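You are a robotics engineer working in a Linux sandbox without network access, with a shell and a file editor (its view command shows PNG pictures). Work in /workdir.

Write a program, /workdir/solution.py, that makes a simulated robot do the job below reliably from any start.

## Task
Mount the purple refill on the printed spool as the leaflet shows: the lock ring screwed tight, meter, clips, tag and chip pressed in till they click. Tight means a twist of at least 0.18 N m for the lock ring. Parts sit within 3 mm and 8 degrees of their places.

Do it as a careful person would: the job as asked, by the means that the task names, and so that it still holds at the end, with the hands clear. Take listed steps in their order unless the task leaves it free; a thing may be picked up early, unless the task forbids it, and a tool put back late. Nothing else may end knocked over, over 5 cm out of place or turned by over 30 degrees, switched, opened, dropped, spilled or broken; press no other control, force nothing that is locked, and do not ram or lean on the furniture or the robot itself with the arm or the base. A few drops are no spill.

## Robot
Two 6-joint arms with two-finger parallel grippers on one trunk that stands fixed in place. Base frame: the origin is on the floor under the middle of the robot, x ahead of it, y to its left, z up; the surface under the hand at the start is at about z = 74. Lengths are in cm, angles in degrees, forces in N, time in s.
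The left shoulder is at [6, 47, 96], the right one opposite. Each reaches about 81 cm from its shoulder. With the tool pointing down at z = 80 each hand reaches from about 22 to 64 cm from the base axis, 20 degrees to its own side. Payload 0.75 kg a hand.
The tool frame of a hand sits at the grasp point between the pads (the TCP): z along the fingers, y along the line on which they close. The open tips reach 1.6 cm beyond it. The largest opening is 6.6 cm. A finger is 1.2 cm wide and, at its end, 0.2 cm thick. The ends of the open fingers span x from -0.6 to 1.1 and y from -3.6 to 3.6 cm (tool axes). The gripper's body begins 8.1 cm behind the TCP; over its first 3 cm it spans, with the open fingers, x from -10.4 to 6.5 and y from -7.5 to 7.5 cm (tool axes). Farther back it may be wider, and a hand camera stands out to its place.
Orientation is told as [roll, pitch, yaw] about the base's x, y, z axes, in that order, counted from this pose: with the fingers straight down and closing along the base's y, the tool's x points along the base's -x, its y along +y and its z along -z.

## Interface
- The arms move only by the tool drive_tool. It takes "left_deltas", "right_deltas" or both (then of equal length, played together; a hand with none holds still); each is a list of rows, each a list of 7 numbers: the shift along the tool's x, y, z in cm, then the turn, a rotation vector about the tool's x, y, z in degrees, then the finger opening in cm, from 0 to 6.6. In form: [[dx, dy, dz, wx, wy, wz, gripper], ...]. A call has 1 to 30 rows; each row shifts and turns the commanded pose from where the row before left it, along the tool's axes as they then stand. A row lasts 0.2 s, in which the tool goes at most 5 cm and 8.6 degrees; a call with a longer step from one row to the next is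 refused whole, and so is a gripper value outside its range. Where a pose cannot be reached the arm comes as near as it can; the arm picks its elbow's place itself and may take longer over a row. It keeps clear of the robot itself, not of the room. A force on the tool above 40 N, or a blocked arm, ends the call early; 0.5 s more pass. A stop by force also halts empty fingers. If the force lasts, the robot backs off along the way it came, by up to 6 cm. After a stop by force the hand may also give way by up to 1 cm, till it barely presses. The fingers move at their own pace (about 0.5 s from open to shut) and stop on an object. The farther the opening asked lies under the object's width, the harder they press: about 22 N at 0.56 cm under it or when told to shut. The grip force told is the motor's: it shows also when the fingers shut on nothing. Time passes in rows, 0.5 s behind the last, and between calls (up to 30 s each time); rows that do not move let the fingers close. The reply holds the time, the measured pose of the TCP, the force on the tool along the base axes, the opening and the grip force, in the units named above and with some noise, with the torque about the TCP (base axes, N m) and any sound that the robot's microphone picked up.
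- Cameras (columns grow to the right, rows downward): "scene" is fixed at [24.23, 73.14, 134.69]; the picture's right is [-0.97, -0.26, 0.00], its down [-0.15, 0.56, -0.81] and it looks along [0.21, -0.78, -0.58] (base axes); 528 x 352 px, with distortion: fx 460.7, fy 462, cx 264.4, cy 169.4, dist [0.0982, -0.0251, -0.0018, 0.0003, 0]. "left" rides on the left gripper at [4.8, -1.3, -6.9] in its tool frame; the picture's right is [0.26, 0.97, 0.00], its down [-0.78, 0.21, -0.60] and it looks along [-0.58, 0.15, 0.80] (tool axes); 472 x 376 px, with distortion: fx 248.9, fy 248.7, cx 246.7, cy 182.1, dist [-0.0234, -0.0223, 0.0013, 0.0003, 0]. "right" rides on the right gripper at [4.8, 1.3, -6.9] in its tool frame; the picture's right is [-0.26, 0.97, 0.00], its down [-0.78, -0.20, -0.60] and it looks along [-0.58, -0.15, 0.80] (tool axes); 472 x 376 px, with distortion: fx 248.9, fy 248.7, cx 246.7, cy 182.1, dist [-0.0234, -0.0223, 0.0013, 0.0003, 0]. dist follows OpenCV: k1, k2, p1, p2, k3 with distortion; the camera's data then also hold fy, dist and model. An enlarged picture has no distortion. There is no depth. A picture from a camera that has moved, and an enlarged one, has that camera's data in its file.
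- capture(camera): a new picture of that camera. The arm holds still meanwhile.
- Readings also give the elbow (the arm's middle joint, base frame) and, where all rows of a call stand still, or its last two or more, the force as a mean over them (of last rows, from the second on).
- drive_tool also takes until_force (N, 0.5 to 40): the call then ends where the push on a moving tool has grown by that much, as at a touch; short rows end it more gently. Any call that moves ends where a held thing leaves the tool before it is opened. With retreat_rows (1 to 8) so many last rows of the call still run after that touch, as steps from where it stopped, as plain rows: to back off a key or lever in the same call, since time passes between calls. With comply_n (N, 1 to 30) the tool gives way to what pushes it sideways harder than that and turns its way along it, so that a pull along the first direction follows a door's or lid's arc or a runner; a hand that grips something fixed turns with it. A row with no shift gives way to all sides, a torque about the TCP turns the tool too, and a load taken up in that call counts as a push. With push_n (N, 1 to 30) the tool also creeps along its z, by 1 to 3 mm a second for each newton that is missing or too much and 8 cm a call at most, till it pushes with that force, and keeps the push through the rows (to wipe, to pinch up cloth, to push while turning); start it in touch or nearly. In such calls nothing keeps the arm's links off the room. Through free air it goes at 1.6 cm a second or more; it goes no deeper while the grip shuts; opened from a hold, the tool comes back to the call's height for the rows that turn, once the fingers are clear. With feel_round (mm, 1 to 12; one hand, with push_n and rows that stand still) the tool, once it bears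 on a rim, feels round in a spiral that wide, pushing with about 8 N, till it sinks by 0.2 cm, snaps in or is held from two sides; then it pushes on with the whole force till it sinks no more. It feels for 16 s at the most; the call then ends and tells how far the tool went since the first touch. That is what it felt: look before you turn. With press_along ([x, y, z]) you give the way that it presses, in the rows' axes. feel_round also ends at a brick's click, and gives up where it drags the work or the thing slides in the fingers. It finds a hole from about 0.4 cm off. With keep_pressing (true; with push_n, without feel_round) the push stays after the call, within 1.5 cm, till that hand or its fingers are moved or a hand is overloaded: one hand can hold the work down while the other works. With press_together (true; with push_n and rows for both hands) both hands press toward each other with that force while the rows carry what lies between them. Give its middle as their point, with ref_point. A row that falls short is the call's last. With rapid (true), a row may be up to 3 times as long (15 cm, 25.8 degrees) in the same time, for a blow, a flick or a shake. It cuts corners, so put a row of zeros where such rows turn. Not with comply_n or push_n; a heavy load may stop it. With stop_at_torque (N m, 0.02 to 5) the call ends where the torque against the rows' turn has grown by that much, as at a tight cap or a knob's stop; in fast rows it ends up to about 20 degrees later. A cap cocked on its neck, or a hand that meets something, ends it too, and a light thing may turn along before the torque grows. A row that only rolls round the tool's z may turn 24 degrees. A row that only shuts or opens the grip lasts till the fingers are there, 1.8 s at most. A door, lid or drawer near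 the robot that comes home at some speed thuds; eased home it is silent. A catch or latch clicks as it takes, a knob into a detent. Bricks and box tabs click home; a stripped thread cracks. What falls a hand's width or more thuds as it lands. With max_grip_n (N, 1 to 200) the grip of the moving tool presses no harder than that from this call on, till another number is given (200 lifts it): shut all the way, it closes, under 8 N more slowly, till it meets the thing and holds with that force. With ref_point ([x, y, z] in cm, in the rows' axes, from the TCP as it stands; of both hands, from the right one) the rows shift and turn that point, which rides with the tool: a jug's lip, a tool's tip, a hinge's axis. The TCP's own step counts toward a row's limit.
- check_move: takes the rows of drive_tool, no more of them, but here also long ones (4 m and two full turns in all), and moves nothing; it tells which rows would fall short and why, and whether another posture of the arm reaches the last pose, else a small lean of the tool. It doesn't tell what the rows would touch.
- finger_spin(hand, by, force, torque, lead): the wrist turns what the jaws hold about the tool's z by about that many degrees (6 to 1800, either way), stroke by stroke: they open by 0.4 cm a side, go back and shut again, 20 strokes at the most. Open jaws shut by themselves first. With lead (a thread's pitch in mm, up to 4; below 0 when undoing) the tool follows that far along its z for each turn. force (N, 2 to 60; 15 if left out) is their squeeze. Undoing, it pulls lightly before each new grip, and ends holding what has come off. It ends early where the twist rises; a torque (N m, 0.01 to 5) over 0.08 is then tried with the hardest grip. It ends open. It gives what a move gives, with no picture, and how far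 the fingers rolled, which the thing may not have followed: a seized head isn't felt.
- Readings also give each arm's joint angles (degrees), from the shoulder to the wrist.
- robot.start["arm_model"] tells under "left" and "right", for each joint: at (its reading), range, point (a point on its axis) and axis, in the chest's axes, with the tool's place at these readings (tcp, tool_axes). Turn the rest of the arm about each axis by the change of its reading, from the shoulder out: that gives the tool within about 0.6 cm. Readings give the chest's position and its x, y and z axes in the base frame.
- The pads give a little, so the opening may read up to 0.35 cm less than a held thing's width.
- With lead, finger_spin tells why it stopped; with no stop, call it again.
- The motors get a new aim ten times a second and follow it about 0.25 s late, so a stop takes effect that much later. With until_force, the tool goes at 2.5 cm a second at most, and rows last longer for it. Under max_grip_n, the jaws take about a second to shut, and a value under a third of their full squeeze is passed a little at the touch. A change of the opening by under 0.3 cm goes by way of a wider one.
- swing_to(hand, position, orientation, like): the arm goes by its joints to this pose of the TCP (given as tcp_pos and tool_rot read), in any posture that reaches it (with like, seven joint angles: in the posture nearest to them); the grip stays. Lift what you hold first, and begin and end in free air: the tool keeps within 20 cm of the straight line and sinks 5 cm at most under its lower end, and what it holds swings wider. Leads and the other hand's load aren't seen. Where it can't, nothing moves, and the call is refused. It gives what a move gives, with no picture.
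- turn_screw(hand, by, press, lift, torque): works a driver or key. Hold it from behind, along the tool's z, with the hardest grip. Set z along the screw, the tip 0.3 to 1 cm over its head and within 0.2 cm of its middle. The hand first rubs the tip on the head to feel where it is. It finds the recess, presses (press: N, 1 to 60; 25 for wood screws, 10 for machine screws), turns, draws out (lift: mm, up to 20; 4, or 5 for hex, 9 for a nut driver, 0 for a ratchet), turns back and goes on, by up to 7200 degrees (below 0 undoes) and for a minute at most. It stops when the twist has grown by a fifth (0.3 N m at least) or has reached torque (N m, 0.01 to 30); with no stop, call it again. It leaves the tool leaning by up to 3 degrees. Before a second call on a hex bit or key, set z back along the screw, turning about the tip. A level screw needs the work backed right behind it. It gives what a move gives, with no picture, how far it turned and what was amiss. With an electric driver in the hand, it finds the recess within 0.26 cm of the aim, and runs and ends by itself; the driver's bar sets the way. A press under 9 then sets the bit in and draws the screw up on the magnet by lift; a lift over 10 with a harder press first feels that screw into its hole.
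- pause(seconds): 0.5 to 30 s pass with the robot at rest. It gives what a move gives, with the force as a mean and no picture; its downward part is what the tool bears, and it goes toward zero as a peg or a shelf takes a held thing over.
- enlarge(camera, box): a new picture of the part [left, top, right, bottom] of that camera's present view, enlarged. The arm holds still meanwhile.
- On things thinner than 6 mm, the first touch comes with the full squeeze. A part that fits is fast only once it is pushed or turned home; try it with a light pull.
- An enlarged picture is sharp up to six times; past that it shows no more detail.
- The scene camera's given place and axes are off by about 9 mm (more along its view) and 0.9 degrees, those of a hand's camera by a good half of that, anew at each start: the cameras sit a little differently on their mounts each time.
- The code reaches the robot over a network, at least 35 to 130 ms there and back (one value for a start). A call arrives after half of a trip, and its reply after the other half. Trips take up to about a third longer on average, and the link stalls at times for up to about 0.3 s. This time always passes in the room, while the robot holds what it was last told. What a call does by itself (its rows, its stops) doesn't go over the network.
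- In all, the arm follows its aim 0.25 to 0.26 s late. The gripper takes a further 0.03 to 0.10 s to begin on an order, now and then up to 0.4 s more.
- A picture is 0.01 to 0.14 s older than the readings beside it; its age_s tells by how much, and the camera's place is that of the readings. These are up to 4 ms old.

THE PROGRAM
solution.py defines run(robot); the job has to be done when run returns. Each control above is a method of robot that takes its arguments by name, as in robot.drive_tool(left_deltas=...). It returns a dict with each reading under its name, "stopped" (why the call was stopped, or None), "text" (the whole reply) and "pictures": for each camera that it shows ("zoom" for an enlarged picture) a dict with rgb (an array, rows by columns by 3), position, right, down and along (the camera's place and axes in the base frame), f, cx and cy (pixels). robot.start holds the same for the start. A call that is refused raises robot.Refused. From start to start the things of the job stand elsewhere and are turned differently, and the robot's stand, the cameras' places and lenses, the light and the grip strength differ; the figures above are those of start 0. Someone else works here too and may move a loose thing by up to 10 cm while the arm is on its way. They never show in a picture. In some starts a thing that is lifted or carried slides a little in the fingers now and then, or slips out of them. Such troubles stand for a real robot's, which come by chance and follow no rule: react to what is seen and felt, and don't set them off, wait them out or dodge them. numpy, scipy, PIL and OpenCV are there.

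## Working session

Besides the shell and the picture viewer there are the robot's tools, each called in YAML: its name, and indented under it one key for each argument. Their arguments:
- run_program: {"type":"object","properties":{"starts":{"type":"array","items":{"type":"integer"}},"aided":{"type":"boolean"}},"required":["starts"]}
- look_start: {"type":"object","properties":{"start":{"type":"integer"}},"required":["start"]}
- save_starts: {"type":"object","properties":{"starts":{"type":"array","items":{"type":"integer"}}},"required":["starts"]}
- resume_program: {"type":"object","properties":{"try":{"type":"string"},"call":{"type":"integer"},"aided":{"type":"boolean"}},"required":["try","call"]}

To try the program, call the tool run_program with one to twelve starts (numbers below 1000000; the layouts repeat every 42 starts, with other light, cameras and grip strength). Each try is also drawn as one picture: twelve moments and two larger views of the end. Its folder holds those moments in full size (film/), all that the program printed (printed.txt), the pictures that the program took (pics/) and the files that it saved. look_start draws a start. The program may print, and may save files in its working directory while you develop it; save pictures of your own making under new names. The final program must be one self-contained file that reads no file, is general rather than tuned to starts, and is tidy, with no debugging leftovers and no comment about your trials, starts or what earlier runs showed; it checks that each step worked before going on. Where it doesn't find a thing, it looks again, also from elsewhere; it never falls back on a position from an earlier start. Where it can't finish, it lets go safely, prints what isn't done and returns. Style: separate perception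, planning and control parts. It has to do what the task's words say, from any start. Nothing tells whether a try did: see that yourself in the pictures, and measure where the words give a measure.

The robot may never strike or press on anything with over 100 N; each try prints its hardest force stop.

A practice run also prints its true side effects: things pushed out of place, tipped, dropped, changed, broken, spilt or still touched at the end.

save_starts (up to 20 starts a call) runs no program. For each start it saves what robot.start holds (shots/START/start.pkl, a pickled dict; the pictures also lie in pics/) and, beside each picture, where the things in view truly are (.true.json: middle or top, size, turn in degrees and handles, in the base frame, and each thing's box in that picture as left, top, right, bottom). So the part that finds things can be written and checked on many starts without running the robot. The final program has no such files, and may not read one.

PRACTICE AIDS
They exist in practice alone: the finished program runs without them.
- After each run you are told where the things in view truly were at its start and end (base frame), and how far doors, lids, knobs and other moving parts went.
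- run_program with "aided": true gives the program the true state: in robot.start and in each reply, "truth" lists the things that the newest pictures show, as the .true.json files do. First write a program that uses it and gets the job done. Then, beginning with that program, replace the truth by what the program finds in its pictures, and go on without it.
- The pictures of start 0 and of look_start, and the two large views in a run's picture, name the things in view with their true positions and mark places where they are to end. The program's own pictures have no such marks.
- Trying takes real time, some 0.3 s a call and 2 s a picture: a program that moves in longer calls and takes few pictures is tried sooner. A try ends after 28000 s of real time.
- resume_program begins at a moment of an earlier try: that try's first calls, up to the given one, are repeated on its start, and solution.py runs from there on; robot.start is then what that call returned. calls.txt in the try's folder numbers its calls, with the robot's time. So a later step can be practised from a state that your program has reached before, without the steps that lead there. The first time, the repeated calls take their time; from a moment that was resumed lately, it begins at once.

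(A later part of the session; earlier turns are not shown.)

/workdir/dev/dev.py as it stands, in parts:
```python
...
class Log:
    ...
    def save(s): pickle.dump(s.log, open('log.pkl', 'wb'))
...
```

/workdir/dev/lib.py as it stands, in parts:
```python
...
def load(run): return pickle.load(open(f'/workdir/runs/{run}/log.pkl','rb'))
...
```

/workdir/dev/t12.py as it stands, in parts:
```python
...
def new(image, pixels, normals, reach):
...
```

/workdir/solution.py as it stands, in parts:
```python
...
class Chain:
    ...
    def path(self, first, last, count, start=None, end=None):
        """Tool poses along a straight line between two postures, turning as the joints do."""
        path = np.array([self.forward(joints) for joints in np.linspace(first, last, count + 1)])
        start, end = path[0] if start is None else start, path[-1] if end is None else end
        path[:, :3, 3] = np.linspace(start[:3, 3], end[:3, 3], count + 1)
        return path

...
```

```bash
cd /workdir && cat > /tmp/mont.py <<'E'
import sys,glob,json,os
from PIL import Image, ImageDraw
run=sys.argv[1]; lo,hi=int(sys.argv[2]),int(sys.argv[3])
calls=[l.split() for l in open(run+'/calls.txt')]
en=[(int(c[0]),c[1]) for c in calls if c[3]=='enlarge']
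pics=sorted(glob.glob(run+'/pics/*_zoom.png'),key=lambda p:int(os.path.basename(p).split('_')[0]))
print(len(en),len(pics))
sel=[(c,t,p) for (c,t),p in zip(en,pics) if lo<=c<=hi]
W,H=320,255; n=5
im=Image.new('RGB',(W*n,H*((len(sel)+n-1)//n)))
for i,(c,t,p) in enumerate(sel):
    a=Image.open(p).convert('RGB').resize((W,H)); d=ImageDraw.Draw(a); d.text((3,3),f"call {c} t={t} {os.path.basename(p)}",fill=(255,255,0))
    im.paste(a,((i%n)*W,(i//n)*H))
    j=json.load(open(p[:-4]+'.json')); print(c,t,os.path.basename(p),[round(x,1) for x in j['position']],[round(x,2) for x in j['along']])
im.save(sys.argv[4])
E
python3 /tmp/mont.py runs/049_start41 515 600 /tmp/m41.png; sed -n 1620,2001p solution.py
```

```text
230 230
518 702.4 568_zoom.png [29.0, 30.4, 100.3] [0.57, -0.19, -0.8]
519 702.5 569_zoom.png [29.0, 30.4, 100.3] [0.57, -0.19, -0.8]
525 706.6 575_zoom.png [30.9, 39.2, 89.7] [0.51, -0.34, -0.79]
531 714.5 582_zoom.png [25.7, 9.4, 110.9] [0.46, 0.04, -0.89]
532 714.7 583_zoom.png [25.7, 9.4, 110.9] [0.46, 0.04, -0.89]
533 714.9 584_zoom.png [25.7, 9.4, 110.9] [0.46, 0.04, -0.89]
534 715.1 585_zoom.png [25.7, 9.4, 110.9] [0.46, 0.04, -0.89]
535 715.4 586_zoom.png [25.7, 9.4, 110.9] [0.46, 0.04, -0.89]
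536 715.5 587_zoom.png [25.7, 9.4, 110.9] [0.46, 0.04, -0.89]
537 715.7 588_zoom.png [25.7, 9.4, 110.9] [0.46, 0.04, -0.89]
539 717.5 590_zoom.png [36.1, 12.0, 108.4] [0.74, -0.01, -0.68]
541 719.9 592_zoom.png [35.9, 35.8, 109.4] [0.76, -0.01, -0.65]
543 721.9 594_zoom.png [24.7, 35.7, 111.7] [0.49, 0.02, -0.87]
544 722.0 595_zoom.png [24.7, 35.7, 111.7] [0.49, 0.02, -0.87]
545 722.4 596_zoom.png [24.6, 35.6, 111.7] [0.49, 0.02, -0.87]
546 722.7 597_zoom.png [24.6, 35.6, 111.7] [0.49, 0.02, -0.87]
549 726.6 600_zoom.png [24.8, -10.8, 110.2] [0.51, -0.03, -0.86]
550 726.8 601_zoom.png [24.9, -10.8, 110.2] [0.51, -0.03, -0.86]
553 731.3 604_zoom.png [30.6, 29.3, 99.5] [0.56, -0.19, -0.81]
558 736.4 609_zoom.png [37.1, 42.8, 89.8] [-0.2, -0.58, -0.79]
561 738.8 612_zoom.png [37.5, 42.0, 85.0] [-0.2, -0.58, -0.79]
567 752.8 619_zoom.png [37.6, 41.8, 83.0] [-0.2, -0.58, -0.79]
569 754.3 621_zoom.png [37.6, 41.8, 84.9] [-0.2, -0.58, -0.79]
572 759.0 624_zoom.png [27.9, 32.8, 90.4] [0.56, -0.21, -0.8]
573 759.1 625_zoom.png [27.9, 32.8, 90.4] [0.56, -0.21, -0.8]
578 763.8 630_zoom.png [27.1, 38.4, 84.5] [0.57, -0.18, -0.8]
583 771.5 635_zoom.png [27.2, 38.1, 86.0] [0.58, -0.18, -0.79]
586 775.5 638_zoom.png [25.2, 9.3, 110.3] [0.46, 0.05, -0.89]
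587 775.6 639_zoom.png [25.2, 9.3, 110.4] [0.46, 0.05, -0.89]
588 776.0 640_zoom.png [25.2, 9.3, 110.4] [0.46, 0.05, -0.89]
589 776.2 641_zoom.png [25.2, 9.3, 110.4] [0.46, 0.05, -0.89]
591 778.0 643_zoom.png [36.6, 11.8, 108.0] [0.73, -0.0, -0.68]
593 780.3 645_zoom.png [35.6, 35.8, 109.2] [0.76, -0.01, -0.65]
595 782.1 647_zoom.png [24.6, 35.4, 111.9] [0.49, 0.03, -0.87]
598 785.7 650_zoom.png [24.6, -11.4, 109.7] [0.51, -0.02, -0.86]
599 785.9 651_zoom.png [24.7, -11.4, 109.7] [0.51, -0.02, -0.86]
            if (self.press_in if seat.clicks else self.slide_on)(seat, base, aim):
                return self.release()
            self.go(self.over(base, pose_on_base, seat.entry + 1.6), 0.5)
            if seat.clicks:
                self.inspect_spool()
        raise Trouble(f"the {seat.part.name} does not go on")

    # Screwing

    def turn_ring(self, ring):
        """Take the ring anew and screw it down as far as the wrist turns; returns whether it is tight."""
        arm, grip = self.arm, RING.grips[0]
        ring.place = upright(*ring.place[:3, 3], yaw_of(ring.place))
        heading = round(wrap(outward(arm, ring.middle) + 140 - yaw_of(ring.place)) / 30) * 30
        self.grab(ring, Transfer(arm, grip, grasp_pose(RING, grip, heading, 0) @ shift(x=TIP[0]), ring.place))
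        clockwise = -np.sign(arm.chain.axes[5, 2])
        rest, push, twists = arm.aim.copy(), 4, [0, 0]
        self.check(arm.lean(push, rest))
        while min(twists[-2:]) < self.TIGHT and rest[5] * clockwise < np.radians(135):
            rest[5] += clockwise * np.radians(15 if twists[-1] > 0.12 else 30)
            self.check(arm.lean(push, rest, 3.0))
            twists.append(arm.twist)
            if 0.12 < arm.twist < self.TIGHT + 0.03:
                push = min(push + 4, 24)
        rest[5] = arm.joints[5]
        self.check(arm.steer([(rest, 0.5)]))
        self.release()
        return min(twists[-2:]) >= self.TIGHT


# ======================================================================
# Control: looking over the table, and calibrating the arms.
# ======================================================================

def require(things, *parts):
    for part in parts:
        if not any(thing.part is part and thing.sure for thing in things):
            raise Trouble(f"the {part.name} is nowhere to be seen")


class Scout:
    """Finds things with the cameras of both hands."""

    # x, y, height over the table, heading, tilt
    STATIONS = {"left": ((29, 10, 29, -10, -8), (42, 12, 28, -10, 12), (42, 36, 29, -10, 12), (28, 36, 30, -10, -8)),
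                "right": ((29, -12, 29, 10, -8), (42, -12, 28, 10, 12))}
    DETOURS = (np.eye(4), shift(2, 6, -3) @ turn("z", 35), shift(2, -6, -3) @ turn("z", -35))
    # distance from the shoulder, swing round it, height over the table, heading
    POSTURES = ((40, 0, 30, 0), (50, -12, 18, 50), (54, 0, 16, 100), (50, 12, 18, -50), (40, 16, 20, -30),
                (30, 0, 28, 0), (40, -16, 20, 30), (46, 0, 22, -90))

    def __init__(self, hands, layout):
        self.hands, self.layout = hands, layout
        self.calibrated = False

    def overviews(self, detour):
        """Go from station to station, giving the hand and its picture at each."""
        for hand in self.hands:
            self.clear_for(hand)
            for x, y, height, heading, tilt in self.STATIONS[hand.arm.hand]:
                hand.arm.grip = WIDE_OPEN
                station = shift(x, y, self.layout.table + height) @ detour @ tool_down(heading, tilt)
                hand.travel(drawn_in(hand.arm, station))
                yield hand, hand.arm.photograph()

    def clear_for(self, hand):
        for other in self.hands:
            if other is not hand:
                other.park()

    def survey(self, things, wanted):
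        """Look over the table for the things in doubt; again and from elsewhere while a wanted part hides."""
        ground, with_ground = False, self.calibrated and not len(self.layout.spots)
        for faint, detour in product((False, True), self.DETOURS):
            if not Counter(wanted) - Counter(thing.part for thing in things if thing.sure):
                return
            for hand, picture in self.overviews(detour):
                ground = ground | ground_in(picture, self.layout.table)
                for thing in things:
                    self.look_for(hand, picture, thing, faint)
                if all(thing.sure for thing in things) and not with_ground:
                    return
            if with_ground:
                self.layout.set_ground(*ground)

    def look_for(self, hand, overview, thing, faint):
        for shape in thing.shapes:
            if not thing.sure:
                thing.part = shape
                self.identify(hand, overview, thing, faint)
            if not thing.sure and thing.fallen and faint:
                self.identify_fallen(hand, overview, thing)

    def close_ups(self, hand, overview, part, foot, faint, margin):
        """The spots at which the overview shows the part's mark, each with an enlarged picture."""
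        known = [thing for thing in self.layout.things if thing.sure]
        spots = spots_of(overview.behind(known), part.mark, foot, faint)
        for spot in [spot for spot in spots if not self.layout.is_on_leaflet(spot)][:3]:
            yield spot, hand.arm.photograph(spot, part.radius + margin).behind(known)

    def identify(self, hand, overview, thing, faint):
        """Look closely wherever the overview shows the thing's mark, until it is found."""
        part, foot = thing.look, self.layout.table + thing.level
        for spot, picture in self.close_ups(hand, overview, part, foot, faint, 1.5):
            guess = upright(*spot[:2], foot, 0 if thing.place is None else yaw_of(thing.place))
            fit = self.recognise(picture, part, guess)
            if fit.is_clear(TELLING) and self.beats_look_alike(picture, part, guess, fit):
                return self.layout.move(thing, fit.place)

    def identify_fallen(self, hand, overview, thing):
        """Look closely wherever the overview hints at a thing that lies askew or on others, until it is found."""
        part, table = thing.part, self.layout.table
        for level in (0, 3, 6):
            for spot, picture in islice(self.close_ups(hand, overview, part, table + level, True, 4), 2):
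                fit = find_fallen(picture, part, spot, yaw_of(thing.place), table)
                height = fit.place[2, 3] - table
                off_table = height > (-0.5 if lean_of(fit.place) > 3 else 0.3)
                if fit.is_clear(SURE) and off_table and shows_mark(picture, part.mark, fit.place):
                    thing.level = max(height, 0.3)
                    return self.layout.move(thing, fit.place)

    def beats_look_alike(self, picture, part, guess, fit):
        if part not in LOOK_ALIKE:
            return True
        rival = self.recognise(picture, LOOK_ALIKE[part], guess)
        return rival.coverage > 0.4 and rival.support < fit.support - 0.08

    def recognise(self, picture, part, guess):
        foot = guess[2, 3]
        if self.calibrated:
            fit = find_upright(picture, part, guess, foot, 1.0, 180)
        else:
            fit = find_free(picture, part, guess, 1.0, 180)
        return replace(fit, place=stood_up(picture, part, fit.place, foot))

    def calibrate(self):
        """Calibrate both arms by sighting the two plates from many postures."""
        plates = [thing for thing in self.layout.spool + self.layout.loose if thing.part in (HUB, FLANGE)]
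        self.survey(plates, [HUB, FLANGE])
        require(plates, HUB, FLANGE)
        calibration = Calibration([hand.arm for hand in self.hands])
        for hand in self.hands:
            self.clear_for(hand)
            for count, tool in enumerate(self.postures(hand.arm, plates)):
                hand.arm.grip = 3.0 if count % 2 else WIDE_OPEN
                hand.travel(tool)
                if count < 4:
                    self.sight_fingers(calibration, hand.arm)
                for plate in plates:
                    self.sight_plate(calibration, hand, plate, 3 if count else 5)
                calibration.solve()
                self.layout.table = calibration.table
                for plate in calibration.landmarks:
                    plate.place = calibration.place_of(plate)
            if not calibration.is_sound(hand.arm):
                raise Trouble(f"the sightings of the {hand.arm.hand} camera do not agree")
        self.calibrated = True
        self.layout.doubt_all()

    def postures(self, arm, plates):
        middle = min((plate.place[:3, 3] for plate in plates), key=lambda p: np.linalg.norm(p - arm.chain.shoulder))
        ahead = outward(arm, middle)
        for distance, swing, height, heading in self.POSTURES:
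            x, y, _ = arm.chain.shoulder + apply(turn("z", ahead + swing), [distance, 0, 0])
            tool = arm.aimed(shift(max(x, 26), y, self.layout.table + height) @ tool_down(ahead + heading), middle)
            if np.isfinite(strain(arm, tool[None]) + self.layout.crowding(arm, shift(z=-4) @ tool[None], WIDE_OPEN)):
                yield tool

    def sight_fingers(self, calibration, arm):
        mount, support = fit_mount(arm, arm.photograph(apply(arm.tool, TIP), arm.opening / 2 + 1))
        if support > TELLING:
            calibration.add_mount(arm, mount)
            calibration.solve()

    def sight_plate(self, calibration, hand, plate, reach):
        if view_of(self.layout, hand.arm, hand.arm.tool, plate) > IN_VIEW:
            picture = hand.picture_of(plate, reach)
            fit = find_free(picture, plate.part, plate.place, reach, 15)
            if fit.is_clear(TELLING):
                calibration.add_sighting(picture, plate, fit.place)


# ======================================================================
# Control: the job, step by step.
# ======================================================================

class Job:
    ATTEMPTS = 6

    def __init__(self, robot):
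        self.robot, self.layout = robot, Layout()
        self.arms = [Arm(robot, hand) for hand in HANDS]
        self.hands = {arm: Hand(arm, self.layout) for arm in self.arms}
        self.scout = Scout(list(self.hands.values()), self.layout)

    def steps(self):
        yield "the calibration", self.scout.calibrate, ()
        yield "the hub", self.stand_hub, ()
        for seat in SEATS:
            yield f"the {seat.part.name}", self.mount, (seat,)
            if seat.part is RING:
                yield "screwing the lock ring tight", self.tighten, ()

    def run(self):
        steps = list(self.steps())
        while steps and self.succeeds(*steps[0]):
            print(f"Done: {steps.pop(0)[0]}.")
        self.succeeds("clearing the hands", self.clear_hands, ())
        print("Not done: " + ", ".join(name for name, _, _ in steps) + "." if steps else "The refill is mounted.")

    def succeeds(self, name, step, arguments):
        """Try a step until it works; after any trouble the hands are freed and everything is looked for anew."""
        for _ in range(self.ATTEMPTS):
            try:
                self.free_hands()
                step(*arguments)
                return True
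            except (Trouble, self.robot.Refused) as trouble:
                print(f"Trouble with {name}: {trouble}.")
                self.layout.doubt_all()
        return False

    def free_hands(self):
        """Set down what a hand still holds."""
        for hand in self.hands.values():
            if hand.held in self.layout.spool[1:]:
                hand.release()
            elif hand.held:
                hand.put_down()

    def retrieve_fallen(self):
        """Look for the parts that have fallen, and stand those on the table that lie tipped, askew or on others."""
        things = self.layout.in_sight()
        for thing in [thing for thing in things if thing.fallen]:
            thing.level = 0.0
            self.scout.survey(things, [other.part for other in things if other.part is thing.part])
            if thing.sure and thing.part in RIGHTING:
                self.shift_thing(thing, self.hand_over(thing, righting_goals(self.layout, thing), 4, 55))
                self.layout.doubt_all()
            elif thing.level:
                self.set_aside(thing)
                self.layout.doubt_all()

    def clear_hands(self):
        for arm, hand in self.hands.items():
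            arm.grip = WIDE_OPEN
            hand.park()

    def survey(self, *parts):
        """Make sure of where the spool is, and look for these loose parts if they are in doubt."""
        layout, top = self.layout, self.layout.mounted(HUB, COIL, FLANGE)
        was_sure = top.sure
        self.retrieve_fallen()
        self.scout.survey(layout.in_sight(), [top.part, *parts])
        require([top], top.part)
        if not was_sure and top is not layout.hub:
            self.spool_hand().inspect_spool(180)

    def hand_for(self, arm):
        self.scout.clear_for(self.hands[arm])
        return self.hands[arm]

    def nearest_arm(self, spot):
        return min(self.arms, key=lambda arm: np.hypot(*(spot - arm.chain.shoulder[:2])))

    def spool_hand(self):
        return self.hand_for(self.nearest_arm(self.layout.hub.middle[:2]))

    def feasible(self, thing, plan):
        """The best transfer that `plan` makes with a planner and that the robot can carry out, or None."""
        for _ in range(12):
            transfer = plan(Planner(self.layout, self.arms, thing))
            if transfer is None:
                break
            arm = self.hand_for(transfer.arm).arm
            tools = transfer.tool_for(thing.place), transfer.goal @ transfer.grasp
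            barred = [(arm, tool, np.inf) for tool in tools if not arm.can_reach(tool)]
            if not barred:
                return transfer
            self.layout.shunned += barred
        return None

    def shift_thing(self, thing, transfer):
        hand = self.hands[transfer.arm]
        hand.take(thing, transfer)
        hand.put_down(transfer.goal)

    def set_aside(self, thing):
        """Move a thing to a free spot, if possible to one where the hand that works on the spool can take it."""
        worker = self.nearest_arm(self.layout.reserved[self.layout.hub])
        onward = {arm: 0 if arm is worker else 3 for arm in self.arms}
        transfer = self.feasible(thing, lambda planner: planner.relay(onward)[0])
        if transfer is None:
            raise Trouble(f"there is no way to move the {thing.part.name}")
        self.shift_thing(thing, transfer)

    def make_room(self, thing, spot):
        self.layout.reserved[thing] = spot
        for other in self.layout.in_the_way(thing, spot):
            self.set_aside(other)

    def hand_over(self, thing, goals, rise, steepest):
        """Pass a thing on until a hand can bring it to one of the goals; returns that last transfer."""
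        for _ in range(4):
            transfer = self.feasible(thing, lambda planner: planner.plan(goals, rise, steepest))
            if transfer is None:
                transfer = Planner(self.layout.without_small_things(), self.arms, thing).plan(goals, rise, steepest)
                if transfer is None:
                    break
                self.make_room(thing, transfer.goal[:2, 3])
            elif transfer.final:
                return transfer
            else:
                self.shift_thing(thing, transfer)
        raise Trouble(f"no hand can bring the {thing.part.name} to its place")

    def stand_hub(self):
        """Stand the hub where a hand can work on it from straight above."""
        layout, hub = self.layout, self.layout.hub
        self.survey(*(thing.part for thing in layout.loose))
        site = choose_site(layout, self.arms)
        if np.hypot(*(hub.place[:2, 3] - site)) > 0.1:
            self.make_room(hub, site)
            goals = [upright(*site, layout.table, yaw) for yaw in range(0, 360, 30)]
            self.shift_thing(hub, self.hand_over(hub, goals, 4, 55))

    def mount(self, seat):
        layout, base = self.layout, self.layout.mounted(seat.base)
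        self.survey(seat.part)
        require(layout.loose, seat.part)
        layout.reserved = {layout.hub: layout.hub.place[:2, 3]}
        goals = [base.place @ pose_on_base for pose_on_base in seat.poses()]
        found = [thing for thing in layout.loose if thing.part is seat.part and thing.sure]
        thing = min(found, key=lambda thing: gap(thing.place, goals[0]))
        transfer = self.hand_over(thing, [shift(z=seat.end) @ goal for goal in goals], seat.entry - seat.end + 3, 26)
        hand, pose_on_base = self.hands[transfer.arm], inverse(base.place) @ shift(z=-seat.end) @ transfer.goal
        hand.take(thing, transfer)
        try:
            hand.mount(seat, base, pose_on_base)
        except Slip:
            if seat.clicks or gap(hand.arm.tool, base.place) > PLATE_RADIUS:
                raise
        self.confirm(hand, thing, seat, base, pose_on_base)

    def confirm(self, hand, thing, seat, base, pose_on_base):
        """Count a part to the spool if it has clicked or is seen on its seat, from one side or another."""
        layout = self.layout
        if thing.part is RING:
            pose_on_base = shift(z=0.85) @ pose_on_base
        thing.place, thing.level, thing.fallen = base.place @ pose_on_base, base.level + pose_on_base[2, 3], False
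        layout.loose.remove(thing)
        layout.spool.append(thing)
        for side in (0, 70, -70):
            with suppress(Trouble):
                hand.inspect_spool(side=side)
                place = hand.check_seat(thing, base.place @ pose_on_base)
                if thing.part is not FLANGE:
                    thing.place = place
                return
        if not seat.clicks:
            layout.spool.remove(thing)
            layout.loose.append(thing)
            thing.fallen = True
            raise Trouble(f"the {thing.part.name} is not on its seat")

    def tighten(self):
        self.survey()
        ring, flange = self.layout.mounted(RING), self.layout.mounted(FLANGE)
        hand = self.spool_hand()
        for _ in range(10):
            tight = hand.turn_ring(ring)
            height = max((inverse(flange.place) @ ring.place)[2, 3], RING_DOWN)
            hand.inspect_spool(180)
            ring.place = hand.check_seat(ring, flange.place @ shift(z=height))
            ring.level = ring.place[2, 3] - self.layout.table
            if tight and (inverse(flange.place) @ ring.place)[2, 3] < RING_DOWN + 0.4:
                return
        raise Trouble("the lock ring does not get tight")


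def run(robot):
    Job(robot).run()
```

View /tmp/m41.png

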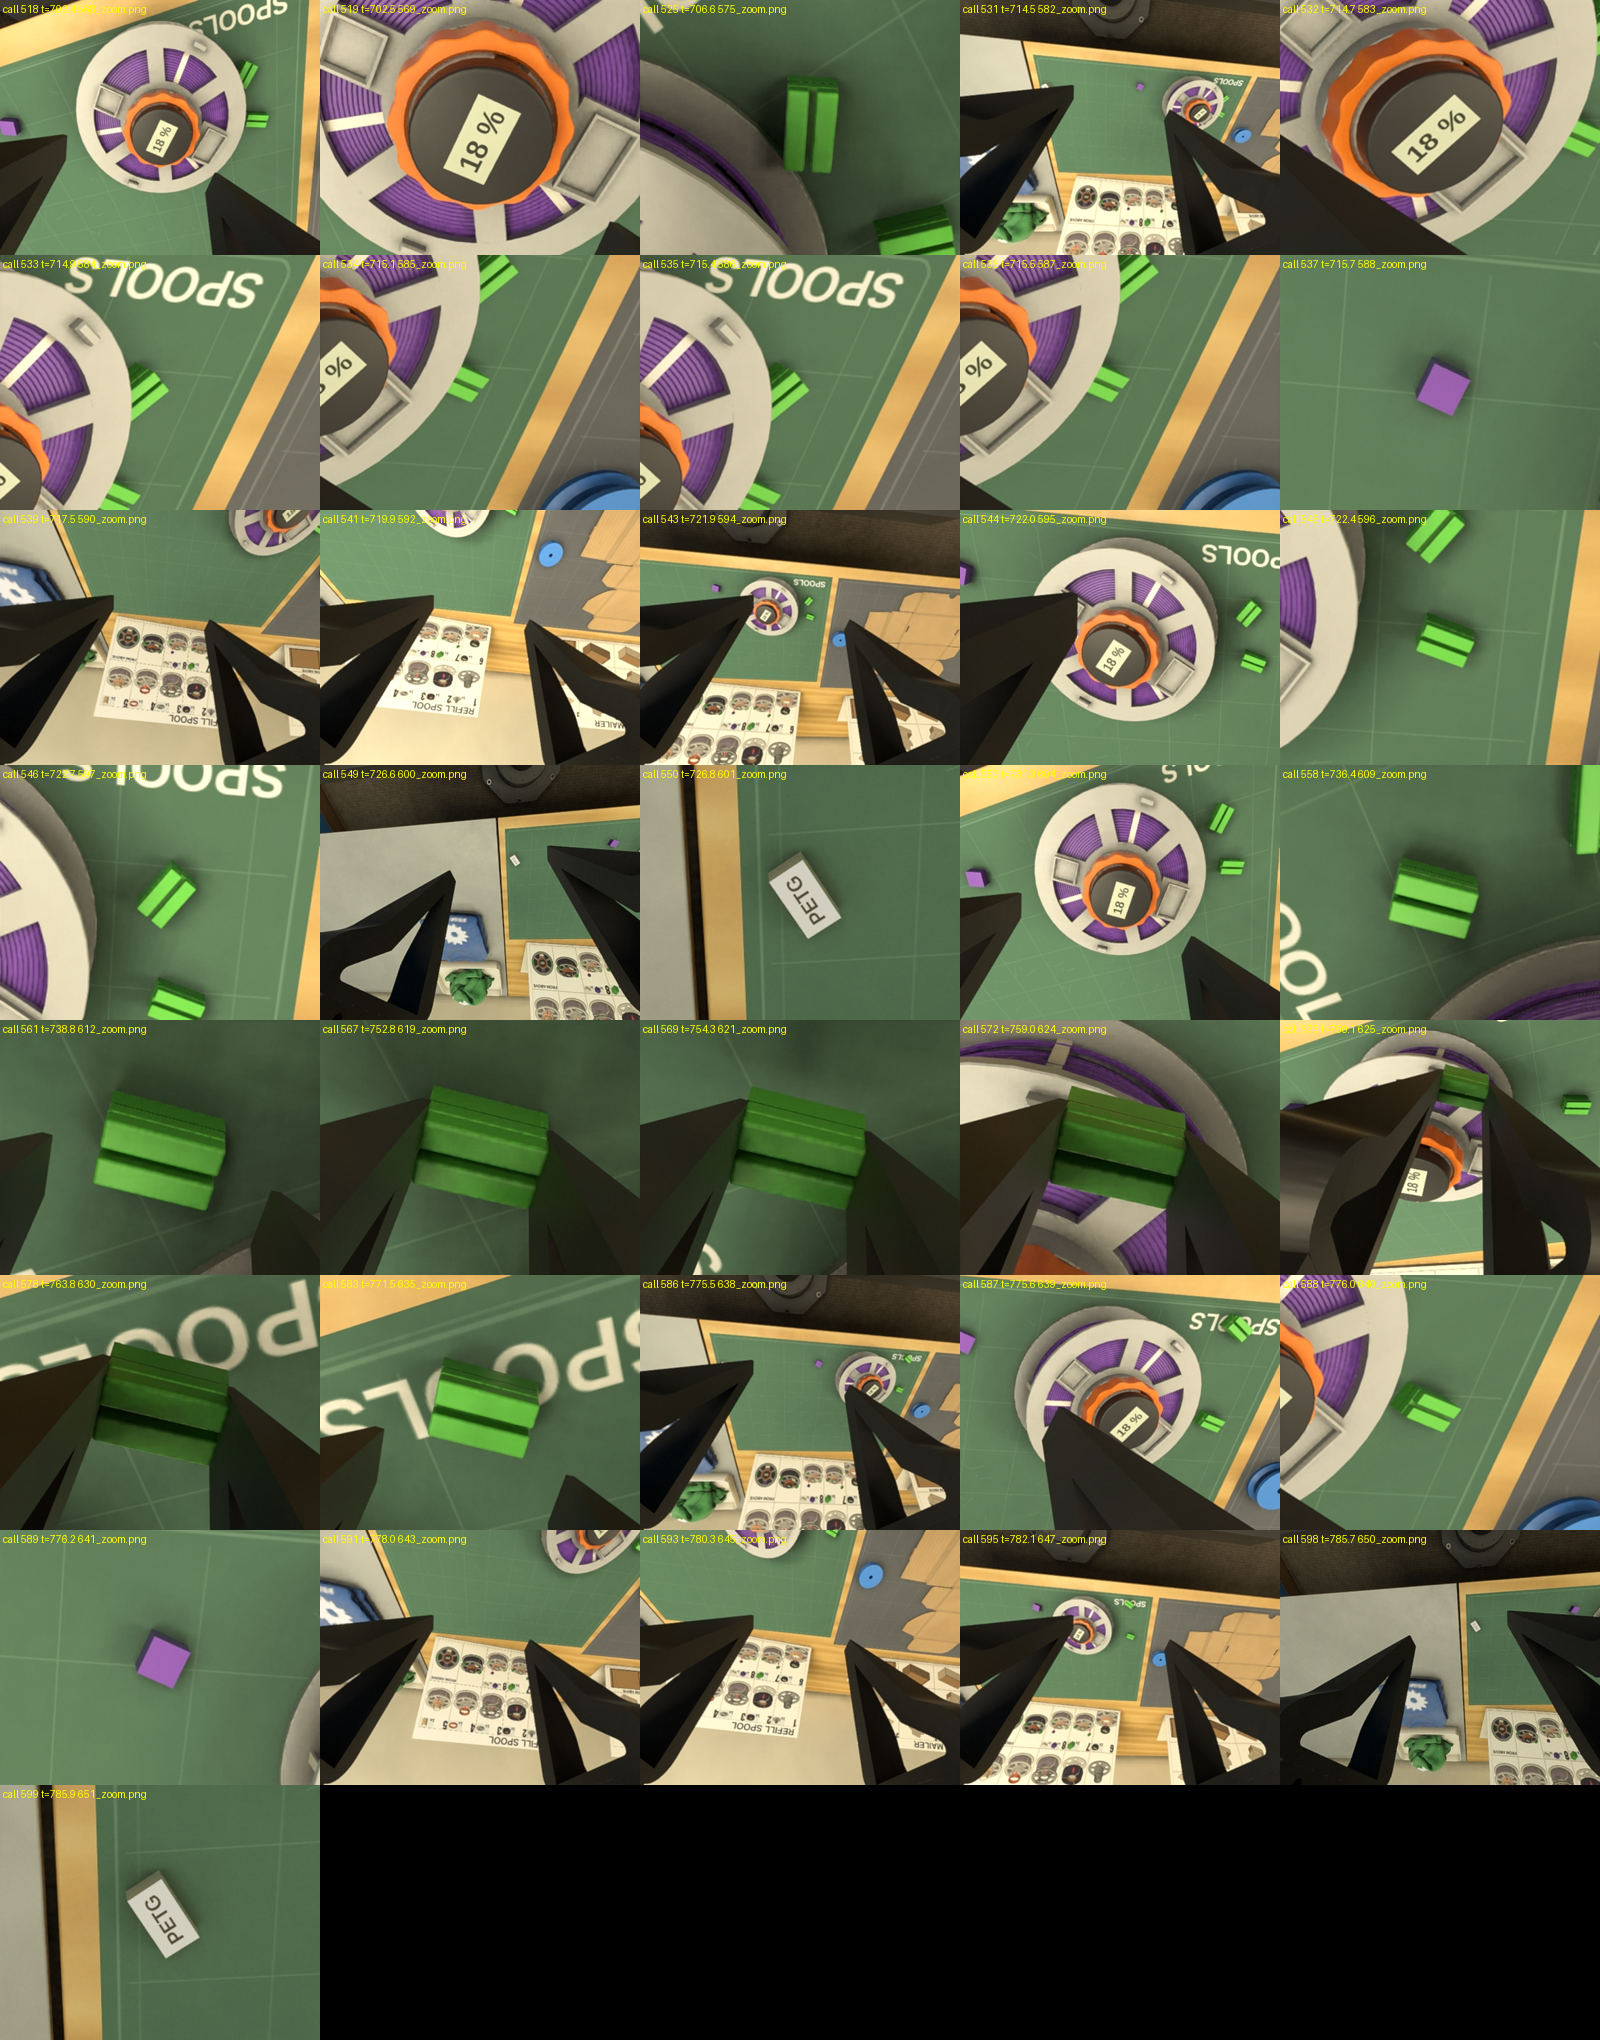

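```bash
cd /workdir && for r in 045_start86 046_start27 046_start32 047_start0 048_start33 048_start38 049_start39 049_start41; do stat -c '%y %n' runs/$r/solution.py runs/$r/film.png; done; cat runs/049_start41/pics/575_zoom.json; ls dev; cat dev/build.sh; grep -n "def hand_points" -A32 solution.py; grep -n "def opening_for" -A10 solution.py; grep -n "^CLIP\b" -A12 solution.py; grep -n "PLATE_RADIUS =" solution.py
```

```text
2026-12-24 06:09:29.328043495 +0000 runs/045_start86/solution.py
1970-01-01 00:00:00.000000000 +0000 runs/045_start86/film.png
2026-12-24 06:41:51.064787792 +0000 runs/046_start27/solution.py
1970-01-01 00:00:00.000000000 +0000 runs/046_start27/film.png
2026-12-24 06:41:51.498102342 +0000 runs/046_start32/solution.py
1970-01-01 00:00:00.000000000 +0000 runs/046_start32/film.png
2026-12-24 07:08:27.880198946 +0000 runs/047_start0/solution.py
1970-01-01 00:00:00.000000000 +0000 runs/047_start0/film.png
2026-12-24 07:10:02.486653970 +0000 runs/048_start33/solution.py
1970-01-01 00:00:00.000000000 +0000 runs/048_start33/film.png
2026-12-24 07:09:31.083827026 +0000 runs/048_start38/solution.py
1970-01-01 00:00:00.000000000 +0000 runs/048_start38/film.png
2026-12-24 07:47:04.916090280 +0000 runs/049_start39/solution.py
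1970-01-01 00:00:00.000000000 +0000 runs/049_start39/film.png
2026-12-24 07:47:04.849375628 +0000 runs/049_start41/solution.py
1970-01-01 00:00:00.000000000 +0000 runs/049_start41/film.png
{"position": [30.91, 39.25, 89.73], "right": [0.5361, 0.8439, -0.0192], "down": [0.6752, -0.415, 0.6098], "along": [0.5066, -0.3399, -0.7923], "f": 904.5, "cx": 231.9, "cy": 463.0, "age_s": 0.037}all.py
build.sh
c1.py
c2.py
c3.py
cfg.py
dev.py
drop.py
drop2.py
drop3.py
e2.py
e3.py
e4.py
e5.py
explib.py
f1.py
f2.py
f3.py
f4.py
f5.py
final_v1.py
h1.py
h2.py
h3.py
h4.py
h5.py
h6.py
i1.py
j1.py
j2.py
j3.py
k1.py
k2.py
k3.py
k4.py
k5.py
l1.py
leaf.py
lib.py
look1.py
m1.py
m2.py
m3.py
m4.py
m5.py
m6.py
m7.py
miss1.py
mk.sh
mont.py
n.sh
n1.py
oldfe.py
p1.py
p2.py
p2.sh
res1.py
s1.py
sub.py
sv.py
t.py
t1.py
t10.py
t11.py
t12.py
t13.py
t14.py
t15.py
t16.py
t17.py
t18.py
t19.py
t2.py
t20.py
t21.py
t22.py
t3.py
t4.py
t5.py
t6.py
t7.py
t8.py
t9.py
t_tmp.py
truths.py
undo1.py
undo2.py
vis0.py
x1.py
x10.py
x11.py
x2.py
x3.py
x4.py
x5.py
x6.py
x7.py
x8.py
x9.py
#!/bin/bash
# build.sh [extra files]: src/*.py plus extras -> solution.py
cd /workdir; cat src/*.py "$@" > solution.py; python -m py_compile solution.py && rm -rf __pycache__
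885:def hand_points(opening, camera):
886-    """Points on the outside of the hand, in the tool's frame: (fingers, body and camera)."""
887-    fingers = [[x, side * (opening / 2 + y), TIP[2] - back]
888-               for back in (0, 0.8, 1.6, 2.5, 3.5, 5, 7) for side in (-1, 1)
889-               for x, y in ((-0.3 - 0.35 * back, 0.1 * back), (0.7 + 0.23 * back, 0.15 + 0.36 * back),
890-                            (-0.3 - 0.1 * back, 0.15 + 0.36 * back), (0.7 + 0.23 * back, 0))]
891-    body = [[x, y, -8.1] for x in np.linspace(-10.4, 6.5, 7) for y in np.linspace(-7.5, 7.5, 6)]
892-    body += [[x, y, z] for x in (-10.4, 6.5) for y in (-7.5, 0, 7.5) for z in (-11, -16)]
893-    lens = apply(camera, [[x, y, z] for x in (-2, 0, 2) for y in (-2, 2) for z in (0, -2.3)])
894-    return np.array(fingers), np.r_[body, lens]
895-
896-
897-def moved_points(poses, points):
898-    return np.einsum("nij,mj->nmi", poses[:, :3, :3], points) + poses[:, None, :3, 3]
899-
900-
901-def strain(arm, tools):
902-    """How awkward these tool poses are for the arm: 0 for easy, infinite for out of reach."""
903-    wrist = tools[:, :3, 3] - Chain.WRIST * tools[:, :3, 2] - arm.chain.shoulder
904-    span = np.linalg.norm(wrist, axis=1)
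905-    azimuth = np.arctan2(wrist[:, 1], wrist[:, 0])
906-    slope = np.arcsin(wrist[:, 2] / span) - np.arccos(np.clip(span / FULL_SPAN, 0, 1))
907-    forearm = np.c_[np.cos(slope) * np.cos(azimuth), np.cos(slope) * np.sin(azimuth), np.sin(slope)]
908-    hinge = np.cross(forearm, tools[:, :3, 2])
909-    hinge /= np.linalg.norm(hinge, axis=1)[:, None]
910-    bend = np.degrees(np.arccos((forearm * tools[:, :3, 2]).sum(1)))
911-    roll = np.degrees(np.arccos(np.clip((hinge * tools[:, :3, 1]).sum(1), -1, 1)))
912-    level = hinge[:, 1] * np.cos(azimuth) - hinge[:, 0] * np.sin(azimuth)
913-    possible = (span < FULL_SPAN - 1.0) & (span > 22) & (bend > 14) & (bend < 116) & (roll < 160) & (level > 0.2)
914-    cost = (np.maximum(span - 52, 0) / 4) ** 2 + (roll / 150) ** 4 + (np.maximum(32 - bend, 0) / 8) ** 2
915-    return np.where(possible, cost, np.inf)
916-
917-
1045:def opening_for(grip, askew=0):
1046-    return min(grip.width + 1.3 + abs(askew) / 20, WIDE_OPEN)
1047-
1048-
1049-def grasp_pose(part, grip, heading, tilt):
1050-    """The tool's pose in the part's frame; a tilted finger keeps its lower corner at the grip's height."""
1051-    forward = min(part.height - grip.height, 1.2) / 2 * np.tan(np.radians(tilt))
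1052-    tips = shift(forward, grip.offset, grip.height + 0.5 * abs(np.sin(np.radians(tilt))))
1053-    return turn("z", heading) @ tips @ tool_down(0, tilt) @ shift(*-TIP)
1054-
1055-
611:CLIP = Part("clip", block_edges(green, green, 0.595, 0.99, 1.27, 0), ((0, 1.1, 0, 1.3),), 180,
612-            Mark(green, 1.2, 0.45, 2.0, 0.21), (Grip(ALONG, 2.0, 0.5), Grip(ACROSS, 1.2, 0.5)))
613-TAG = Part("tag", block_edges(pale, any_colour, 1.3, 0.7, 1.21, 0.1), ((0, 1.4, 0, 1.2),), 180,
614-           Mark(pale, 1.2, 0.45, 2.0, 0.45), (Grip(ALONG, 1.4, 0.6), Grip(ACROSS, 2.6, 0.6)))
615-CHIP = Part("chip", block_edges(violet, violet, 0.7, 0.7, 1.19, 0.08), ((0, 0.9, 0, 1.2),), 90,
616-            Mark(violet, 1.2, 0.35, 2.0, 0.35), (Grip(ALONG + ACROSS, 1.4, 0.6),))
617-LOOK_ALIKE = {HUB: FLANGE, FLANGE: HUB, METER: TAG, TAG: METER, FLIPPED_METER: METER}
618-# A fallen part may lie in another shape. It is set right by letting go of it in one of these poses:
619-# the pod on either end, the meter just over the table and past upright, so that it topples face up.
620-FALLEN_SHAPES = ((POD, TIPPED_POD), (METER, FLIPPED_METER))
621-RIGHTING = {TIPPED_POD: [shift(z=POD.height / 2) @ turn("y", end) @ inverse(POD_AXIS) for end in (0, 180)],
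622-            FLIPPED_METER: [shift(z=4.3) @ turn("y", 98) @ turn("z", yaw) for yaw in ANY_WAY[::3]]}
623-LOOK_ON_SPOOL = {COIL: replace(COIL, body=(*COIL.body, (0, 2.4, 0, HUB_HEIGHT - PLATE_HEIGHT))),
```

```bash
cd /workdir && sed -n 860,1130p solution.py
```

```text
            misfit = self._misfit(values)
            slopes = np.transpose([self._misfit(values + 1e-4 * unit) - misfit for unit in np.eye(len(values))]) / 1e-4
            weights = 1 / np.sqrt(1 + (misfit / tolerance) ** 2)
            values = values - np.linalg.lstsq(slopes * weights[:, None], misfit * weights, rcond=None)[0]
        self._misfit(values)

    def _misfit(self, values):
        misfit = []
        for arm in self.arms:
            arm.correct(values[:15])
            misfit.append(values[:15] / self.ARM_SPREAD)
            values = values[15:]
        self.table = values[0]
        self.landmarks = dict(zip(self.landmarks, values[1:].reshape(-1, 3)))
        misfit.append([(self.table - TABLE) / 0.1])
        for arm, mount in self.mounts:
            misfit.append(to_twist(shift(*-TIP) @ arm.mount @ inverse(mount) @ shift(*TIP)) / self.MOUNT_SPREAD)
        return np.concatenate(misfit + [self.error_of(sighting) for sighting in self.sightings])


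# ======================================================================
# Planning: where the spool is put together, which hand takes a part how,
# from where it looks, and on what way it goes.
# ======================================================================

def hand_points(opening, camera):
    """Points on the outside of the hand, in the tool's frame: (fingers, body and camera)."""
    fingers = [[x, side * (opening / 2 + y), TIP[2] - back]
               for back in (0, 0.8, 1.6, 2.5, 3.5, 5, 7) for side in (-1, 1)
               for x, y in ((-0.3 - 0.35 * back, 0.1 * back), (0.7 + 0.23 * back, 0.15 + 0.36 * back),
                            (-0.3 - 0.1 * back, 0.15 + 0.36 * back), (0.7 + 0.23 * back, 0))]
    body = [[x, y, -8.1] for x in np.linspace(-10.4, 6.5, 7) for y in np.linspace(-7.5, 7.5, 6)]
    body += [[x, y, z] for x in (-10.4, 6.5) for y in (-7.5, 0, 7.5) for z in (-11, -16)]
    lens = apply(camera, [[x, y, z] for x in (-2, 0, 2) for y in (-2, 2) for z in (0, -2.3)])
    return np.array(fingers), np.r_[body, lens]


def moved_points(poses, points):
    return np.einsum("nij,mj->nmi", poses[:, :3, :3], points) + poses[:, None, :3, 3]


def strain(arm, tools):
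    """How awkward these tool poses are for the arm: 0 for easy, infinite for out of reach."""
    wrist = tools[:, :3, 3] - Chain.WRIST * tools[:, :3, 2] - arm.chain.shoulder
    span = np.linalg.norm(wrist, axis=1)
    azimuth = np.arctan2(wrist[:, 1], wrist[:, 0])
    slope = np.arcsin(wrist[:, 2] / span) - np.arccos(np.clip(span / FULL_SPAN, 0, 1))
    forearm = np.c_[np.cos(slope) * np.cos(azimuth), np.cos(slope) * np.sin(azimuth), np.sin(slope)]
    hinge = np.cross(forearm, tools[:, :3, 2])
    hinge /= np.linalg.norm(hinge, axis=1)[:, None]
    bend = np.degrees(np.arccos((forearm * tools[:, :3, 2]).sum(1)))
    roll = np.degrees(np.arccos(np.clip((hinge * tools[:, :3, 1]).sum(1), -1, 1)))
    level = hinge[:, 1] * np.cos(azimuth) - hinge[:, 0] * np.sin(azimuth)
    possible = (span < FULL_SPAN - 1.0) & (span > 22) & (bend > 14) & (bend < 116) & (roll < 160) & (level > 0.2)
    cost = (np.maximum(span - 52, 0) / 4) ** 2 + (roll / 150) ** 4 + (np.maximum(32 - bend, 0) / 8) ** 2
    return np.where(possible, cost, np.inf)


def drawn_in(arm, tool):
    """The tool pose, drawn level toward the shoulder if the arm is too short for it."""
    wrist = arm.chain.to_wrist(tool)
    share = np.sqrt((FULL_SPAN - 0.9) ** 2 - wrist[2] ** 2) / np.hypot(*wrist[:2])
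    return shift(*wrist[:2] * min(share - 1, 0)) @ tool


def outward(arm, point):
    """The heading from the shoulder to a point."""
    return np.degrees(np.arctan2(*(point - arm.chain.shoulder)[1::-1]))


class Layout:
    """What is known of the table: the parts, the spool made of them, the mat, and the leaflet behind it."""

    def __init__(self):
        self.table = TABLE
        self.hub = Thing(HUB)
        self.spool, self.loose = [self.hub], [Thing(seat.part) for seat in SEATS]
        self.reserved, self.shunned = {}, []
        self.spots, self.room = np.zeros((0, 2)), np.zeros(0)
        self.far_edge = [0], [NEAREST_LEAFLET]

    @property
    def things(self):
        return [thing for thing in self.spool + self.loose if thing.place is not None]

    @property
    def lying(self):
        return [thing for thing in self.loose if thing.place is not None]

    def mounted(self, *parts):
        """The last of these parts that went on the spool."""
        return [thing for thing in self.spool if thing.part in parts][-1]

    def in_sight(self):
        """The things that show from above: the spool's top, and the loose ones from large to small."""
        return [self.mounted(HUB, COIL, FLANGE), *sorted(self.loose, key=lambda thing: -thing.part.radius)]

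    def move(self, thing, place):
        """Note a thing's place; all that is on the spool moves with its large parts."""
        if thing in self.spool[:3] and thing.place is not None:
            change = place @ inverse(thing.place)
            for other in self.spool:
                other.place, other.sure = change @ other.place, True
        thing.place, thing.sure = place, True

    def doubt_all(self):
        for thing in self.things:
            thing.sure = False

    def set_ground(self, mat_cells, wood_cells):
        mat = whole_mat(mat_cells)
        room = cv2.distanceTransform(mat, cv2.DIST_L2, 5)[::4, ::4] * CELL
        self.spots, self.room = GRID[::4, ::4][room > 0], room[room > 0]
        self.far_edge = free_depth(mat, wood_cells)

    def is_on_leaflet(self, point):
        return len(self.spots) > 0 and point[0] > np.interp(point[1], *self.far_edge)

    def clearance(self, points, without=()):
        """The distance from each point to the nearest part, the leaflet or the robot's trunk."""
        x, y, z = np.moveaxis(points, -1, 0)
        distance = np.minimum(x - TRUNK_FRONT, np.interp(y, *self.far_edge) + LEAFLET_SLOPE * (z - self.table) - x)
        for thing in self.things:
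            if thing not in without:
                local = apply(inverse(thing.place), points)
                radius = np.hypot(local[..., 0], local[..., 1])
                for _, outer, foot, top in thing.part.body:
                    beyond = np.maximum(local[..., 2] - top, foot - local[..., 2])
                    distance = np.minimum(distance, np.maximum(radius - outer, beyond))
        return distance

    def crowding(self, arm, tools, opening, held=None):
        """How near the hand comes to things at these poses: 0 for well clear, infinite for touching."""
        fingers, body = (moved_points(tools, points) for points in hand_points(opening, arm.mount))
        room = np.minimum(self.clearance(body).min(1), body[..., 2].min(1) - self.table) - 0.5
        room = np.minimum(room, 4 * self.clearance(fingers, [held]).min(1))
        cost = np.where(room > 0.2, (np.maximum(2 - room, 0)) ** 2, np.inf)
        for owner, tool, penalty in self.shunned:
            if owner is arm:
                cost[np.abs((tools - tool) * [5, 5, 5, 1]).max((1, 2)) < 1] += penalty
        return cost

    def free_spots(self, thing):
        """Spots on the mat where this thing can be set down, and how much room there is to spare."""
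        room = self.room + 1
        for other in self.things:
            if other is not thing:
                room = np.minimum(room, np.hypot(*(self.spots - other.place[:2, 3]).T) - other.part.radius)
        for other, spot in self.reserved.items():
            if other is not thing:
                room = np.minimum(room, np.hypot(*(self.spots - spot).T) - other.part.radius - 1.5)
        spare = room - thing.part.radius
        return self.spots[spare > 1.2], spare[spare > 1.2]

    def in_the_way(self, thing, spot):
        return [other for other in self.lying if other is not thing
                and np.hypot(*(other.place[:2, 3] - spot)) < thing.part.radius + other.part.radius + 1.5]

    def without_small_things(self):
        cleared = copy(self)
        cleared.loose = [thing for thing in self.loose if thing.part.radius > RING.radius]
        return cleared


def choose_site(layout, arms):
    """Where the spool is best put together: in easy reach, with little to clear away or to pass
    from hand to hand, and not where a hand has to lean to reach a far part."""
    sites = np.r_[[layout.hub.place[:2, 3]], layout.spots[layout.room > PLATE_RADIUS + 0.3]]
    reaches = np.array([np.hypot(*(sites - arm.chain.shoulder[:2]).T) for arm in arms])
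    cost = (np.maximum(reaches.min(0) - 46, 0) / 5) ** 2 + 100 * (reaches.min(0) > 55)
    cost += (np.maximum(37 - sites[:, 0], 0) / 2) ** 2 + 2 * (np.arange(len(sites)) > 0)
    cost += np.maximum(sites[:, 0] + 10 - np.interp(sites[:, 1], *layout.far_edge), 0) ** 2
    for thing in layout.lying:
        radius = thing.part.radius
        apart = np.hypot(*(sites - thing.place[:2, 3]).T) - PLATE_RADIUS - radius
        cost += np.where(apart < 1.5, 1.5 + 0.2 * radius ** 2, 0.3 * np.maximum(3.5 - apart, 0))
        to_shoulders = np.array([(arm.chain.shoulder - thing.middle)[:2] for arm in arms])
        distances = np.hypot(*to_shoulders.T)
        cost += ~((reaches < 60) & (distances < 63)[:, None]).any(0) * (0.5 + 0.2 * radius)
        if distances.min() > 58 and thing.part is not COIL:
            leaning_hand = thing.middle[:2] + 10 * to_shoulders[distances.argmin()] / distances.min()
            cost += np.clip(15 - np.hypot(*(sites - leaning_hand).T), 0, 5) * (apart >= 1.5)
    return sites[cost.argmin()]


def opening_for(grip, askew=0):
    return min(grip.width + 1.3 + abs(askew) / 20, WIDE_OPEN)


def grasp_pose(part, grip, heading, tilt):
    """The tool's pose in the part's frame; a tilted finger keeps its lower corner at the grip's height."""
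    forward = min(part.height - grip.height, 1.2) / 2 * np.tan(np.radians(tilt))
    tips = shift(forward, grip.offset, grip.height + 0.5 * abs(np.sin(np.radians(tilt))))
    return turn("z", heading) @ tips @ tool_down(0, tilt) @ shift(*-TIP)


@dataclass
class Transfer:
    """One hand's way of taking a thing and bringing it to a place."""
    arm: "Arm"
    grip: Grip
    grasp: np.ndarray
    goal: np.ndarray
    final: bool = True
    askew: float = 0.0       # by how much the shutting fingers turn the thing into that grasp

    def tool_for(self, place):
        return place @ turn("z", self.askew) @ self.grasp


class Planner:
    """Weighs all grasps of one thing, for both hands."""

    TILTS = (0, 10, -10, 18, -18, 26, -26, 33, -33, 39, 44, 48, 54)
    ASKEW = (0, 14, -14, 28, -28)
    RELAY_COST = 5.0

    def __init__(self, layout, arms, thing):
        self.layout, self.arms, self.thing = layout, arms, thing
        choices = [(grip, heading, tilt) for grip in thing.part.grips for heading in grip.headings
                   for tilt in self.TILTS if abs(tilt) <= grip.steepest]
        self.grips = [grip for grip, _, _ in choices]
        self.tilts = np.array([tilt for _, _, tilt in choices])
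        self.slant = (self.tilts / 18) ** 2 + 0.3 * (self.tilts < 0)
        self.grasps = np.array([grasp_pose(thing.part, *choice) for choice in choices])
        self.picking = {arm: self.cost(arm, thing.place) + self.slant for arm in arms}

    def reaching(self, arm, place, rise=4):
        tools = place @ self.grasps
        return np.maximum(strain(arm, tools), 0.5 * strain(arm, shift(z=rise) @ tools))

    def cost(self, arm, place, rise=4, askew=0):
        place = place @ turn("z", askew)
        cost = self.reaching(arm, place, rise)
        for grip in self.thing.part.grips:
            chosen = np.isfinite(cost) & [other is grip for other in self.grips]
            if chosen.any():
                tools = place @ self.grasps[chosen]
                cost[chosen] += self.layout.crowding(arm, tools, opening_for(grip, askew), self.thing)
        return cost

    def fetching(self, arm):
        """The cost of each grasp, and how askew it is, if a small block need not be taken squarely."""
        angles = np.array(self.ASKEW if self.thing.part in (CLIP, TAG, CHIP) else [0])
        costs = np.array([self.cost(arm, self.thing.place, askew=angle) + abs(angle) ** 0.5 for angle in angles])
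        return costs.min(0) + self.slant, angles[costs.argmin(0)]

    def plan(self, goals, rise, steepest):
        """The next transfer toward one of the goals: straight there, or to a spot where it is taken anew."""
        best, least, onward = None, np.inf, {}
        for arm in self.arms:
            costs = np.array([self.cost(arm, goal, rise) for goal in goals])
            onward[arm] = np.where(np.abs(self.tilts) <= steepest, costs.min(0) + self.slant, np.inf)
            total = self.picking[arm] + onward[arm]
            k = total.argmin()
            if total[k] < least:
                best, least = Transfer(arm, self.grips[k], self.grasps[k], goals[costs[:, k].argmin()]), total[k]
        if least > self.RELAY_COST:
            relay, cost = self.relay(onward)
            if cost + self.RELAY_COST < least:
                return relay
        return best

    def relay(self, onward):
        """The best transfer to a free spot from which the hands go on at these costs, and the cost of it all."""
        spots, spare = self.layout.free_spots(self.thing)
        symmetry = self.thing.part.symmetry
        places = [(upright(*spot, self.layout.table, yaw), np.maximum(3 - room, 0))
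                  for spot, room in zip(spots, spare) if not (spot % (2 if len(spots) < 600 else 3)).any()
                  for yaw in range(0, symmetry or 1, 90 if symmetry > 180 else 30)]
        fetching = {arm: self.fetching(arm) for arm in self.arms}
```

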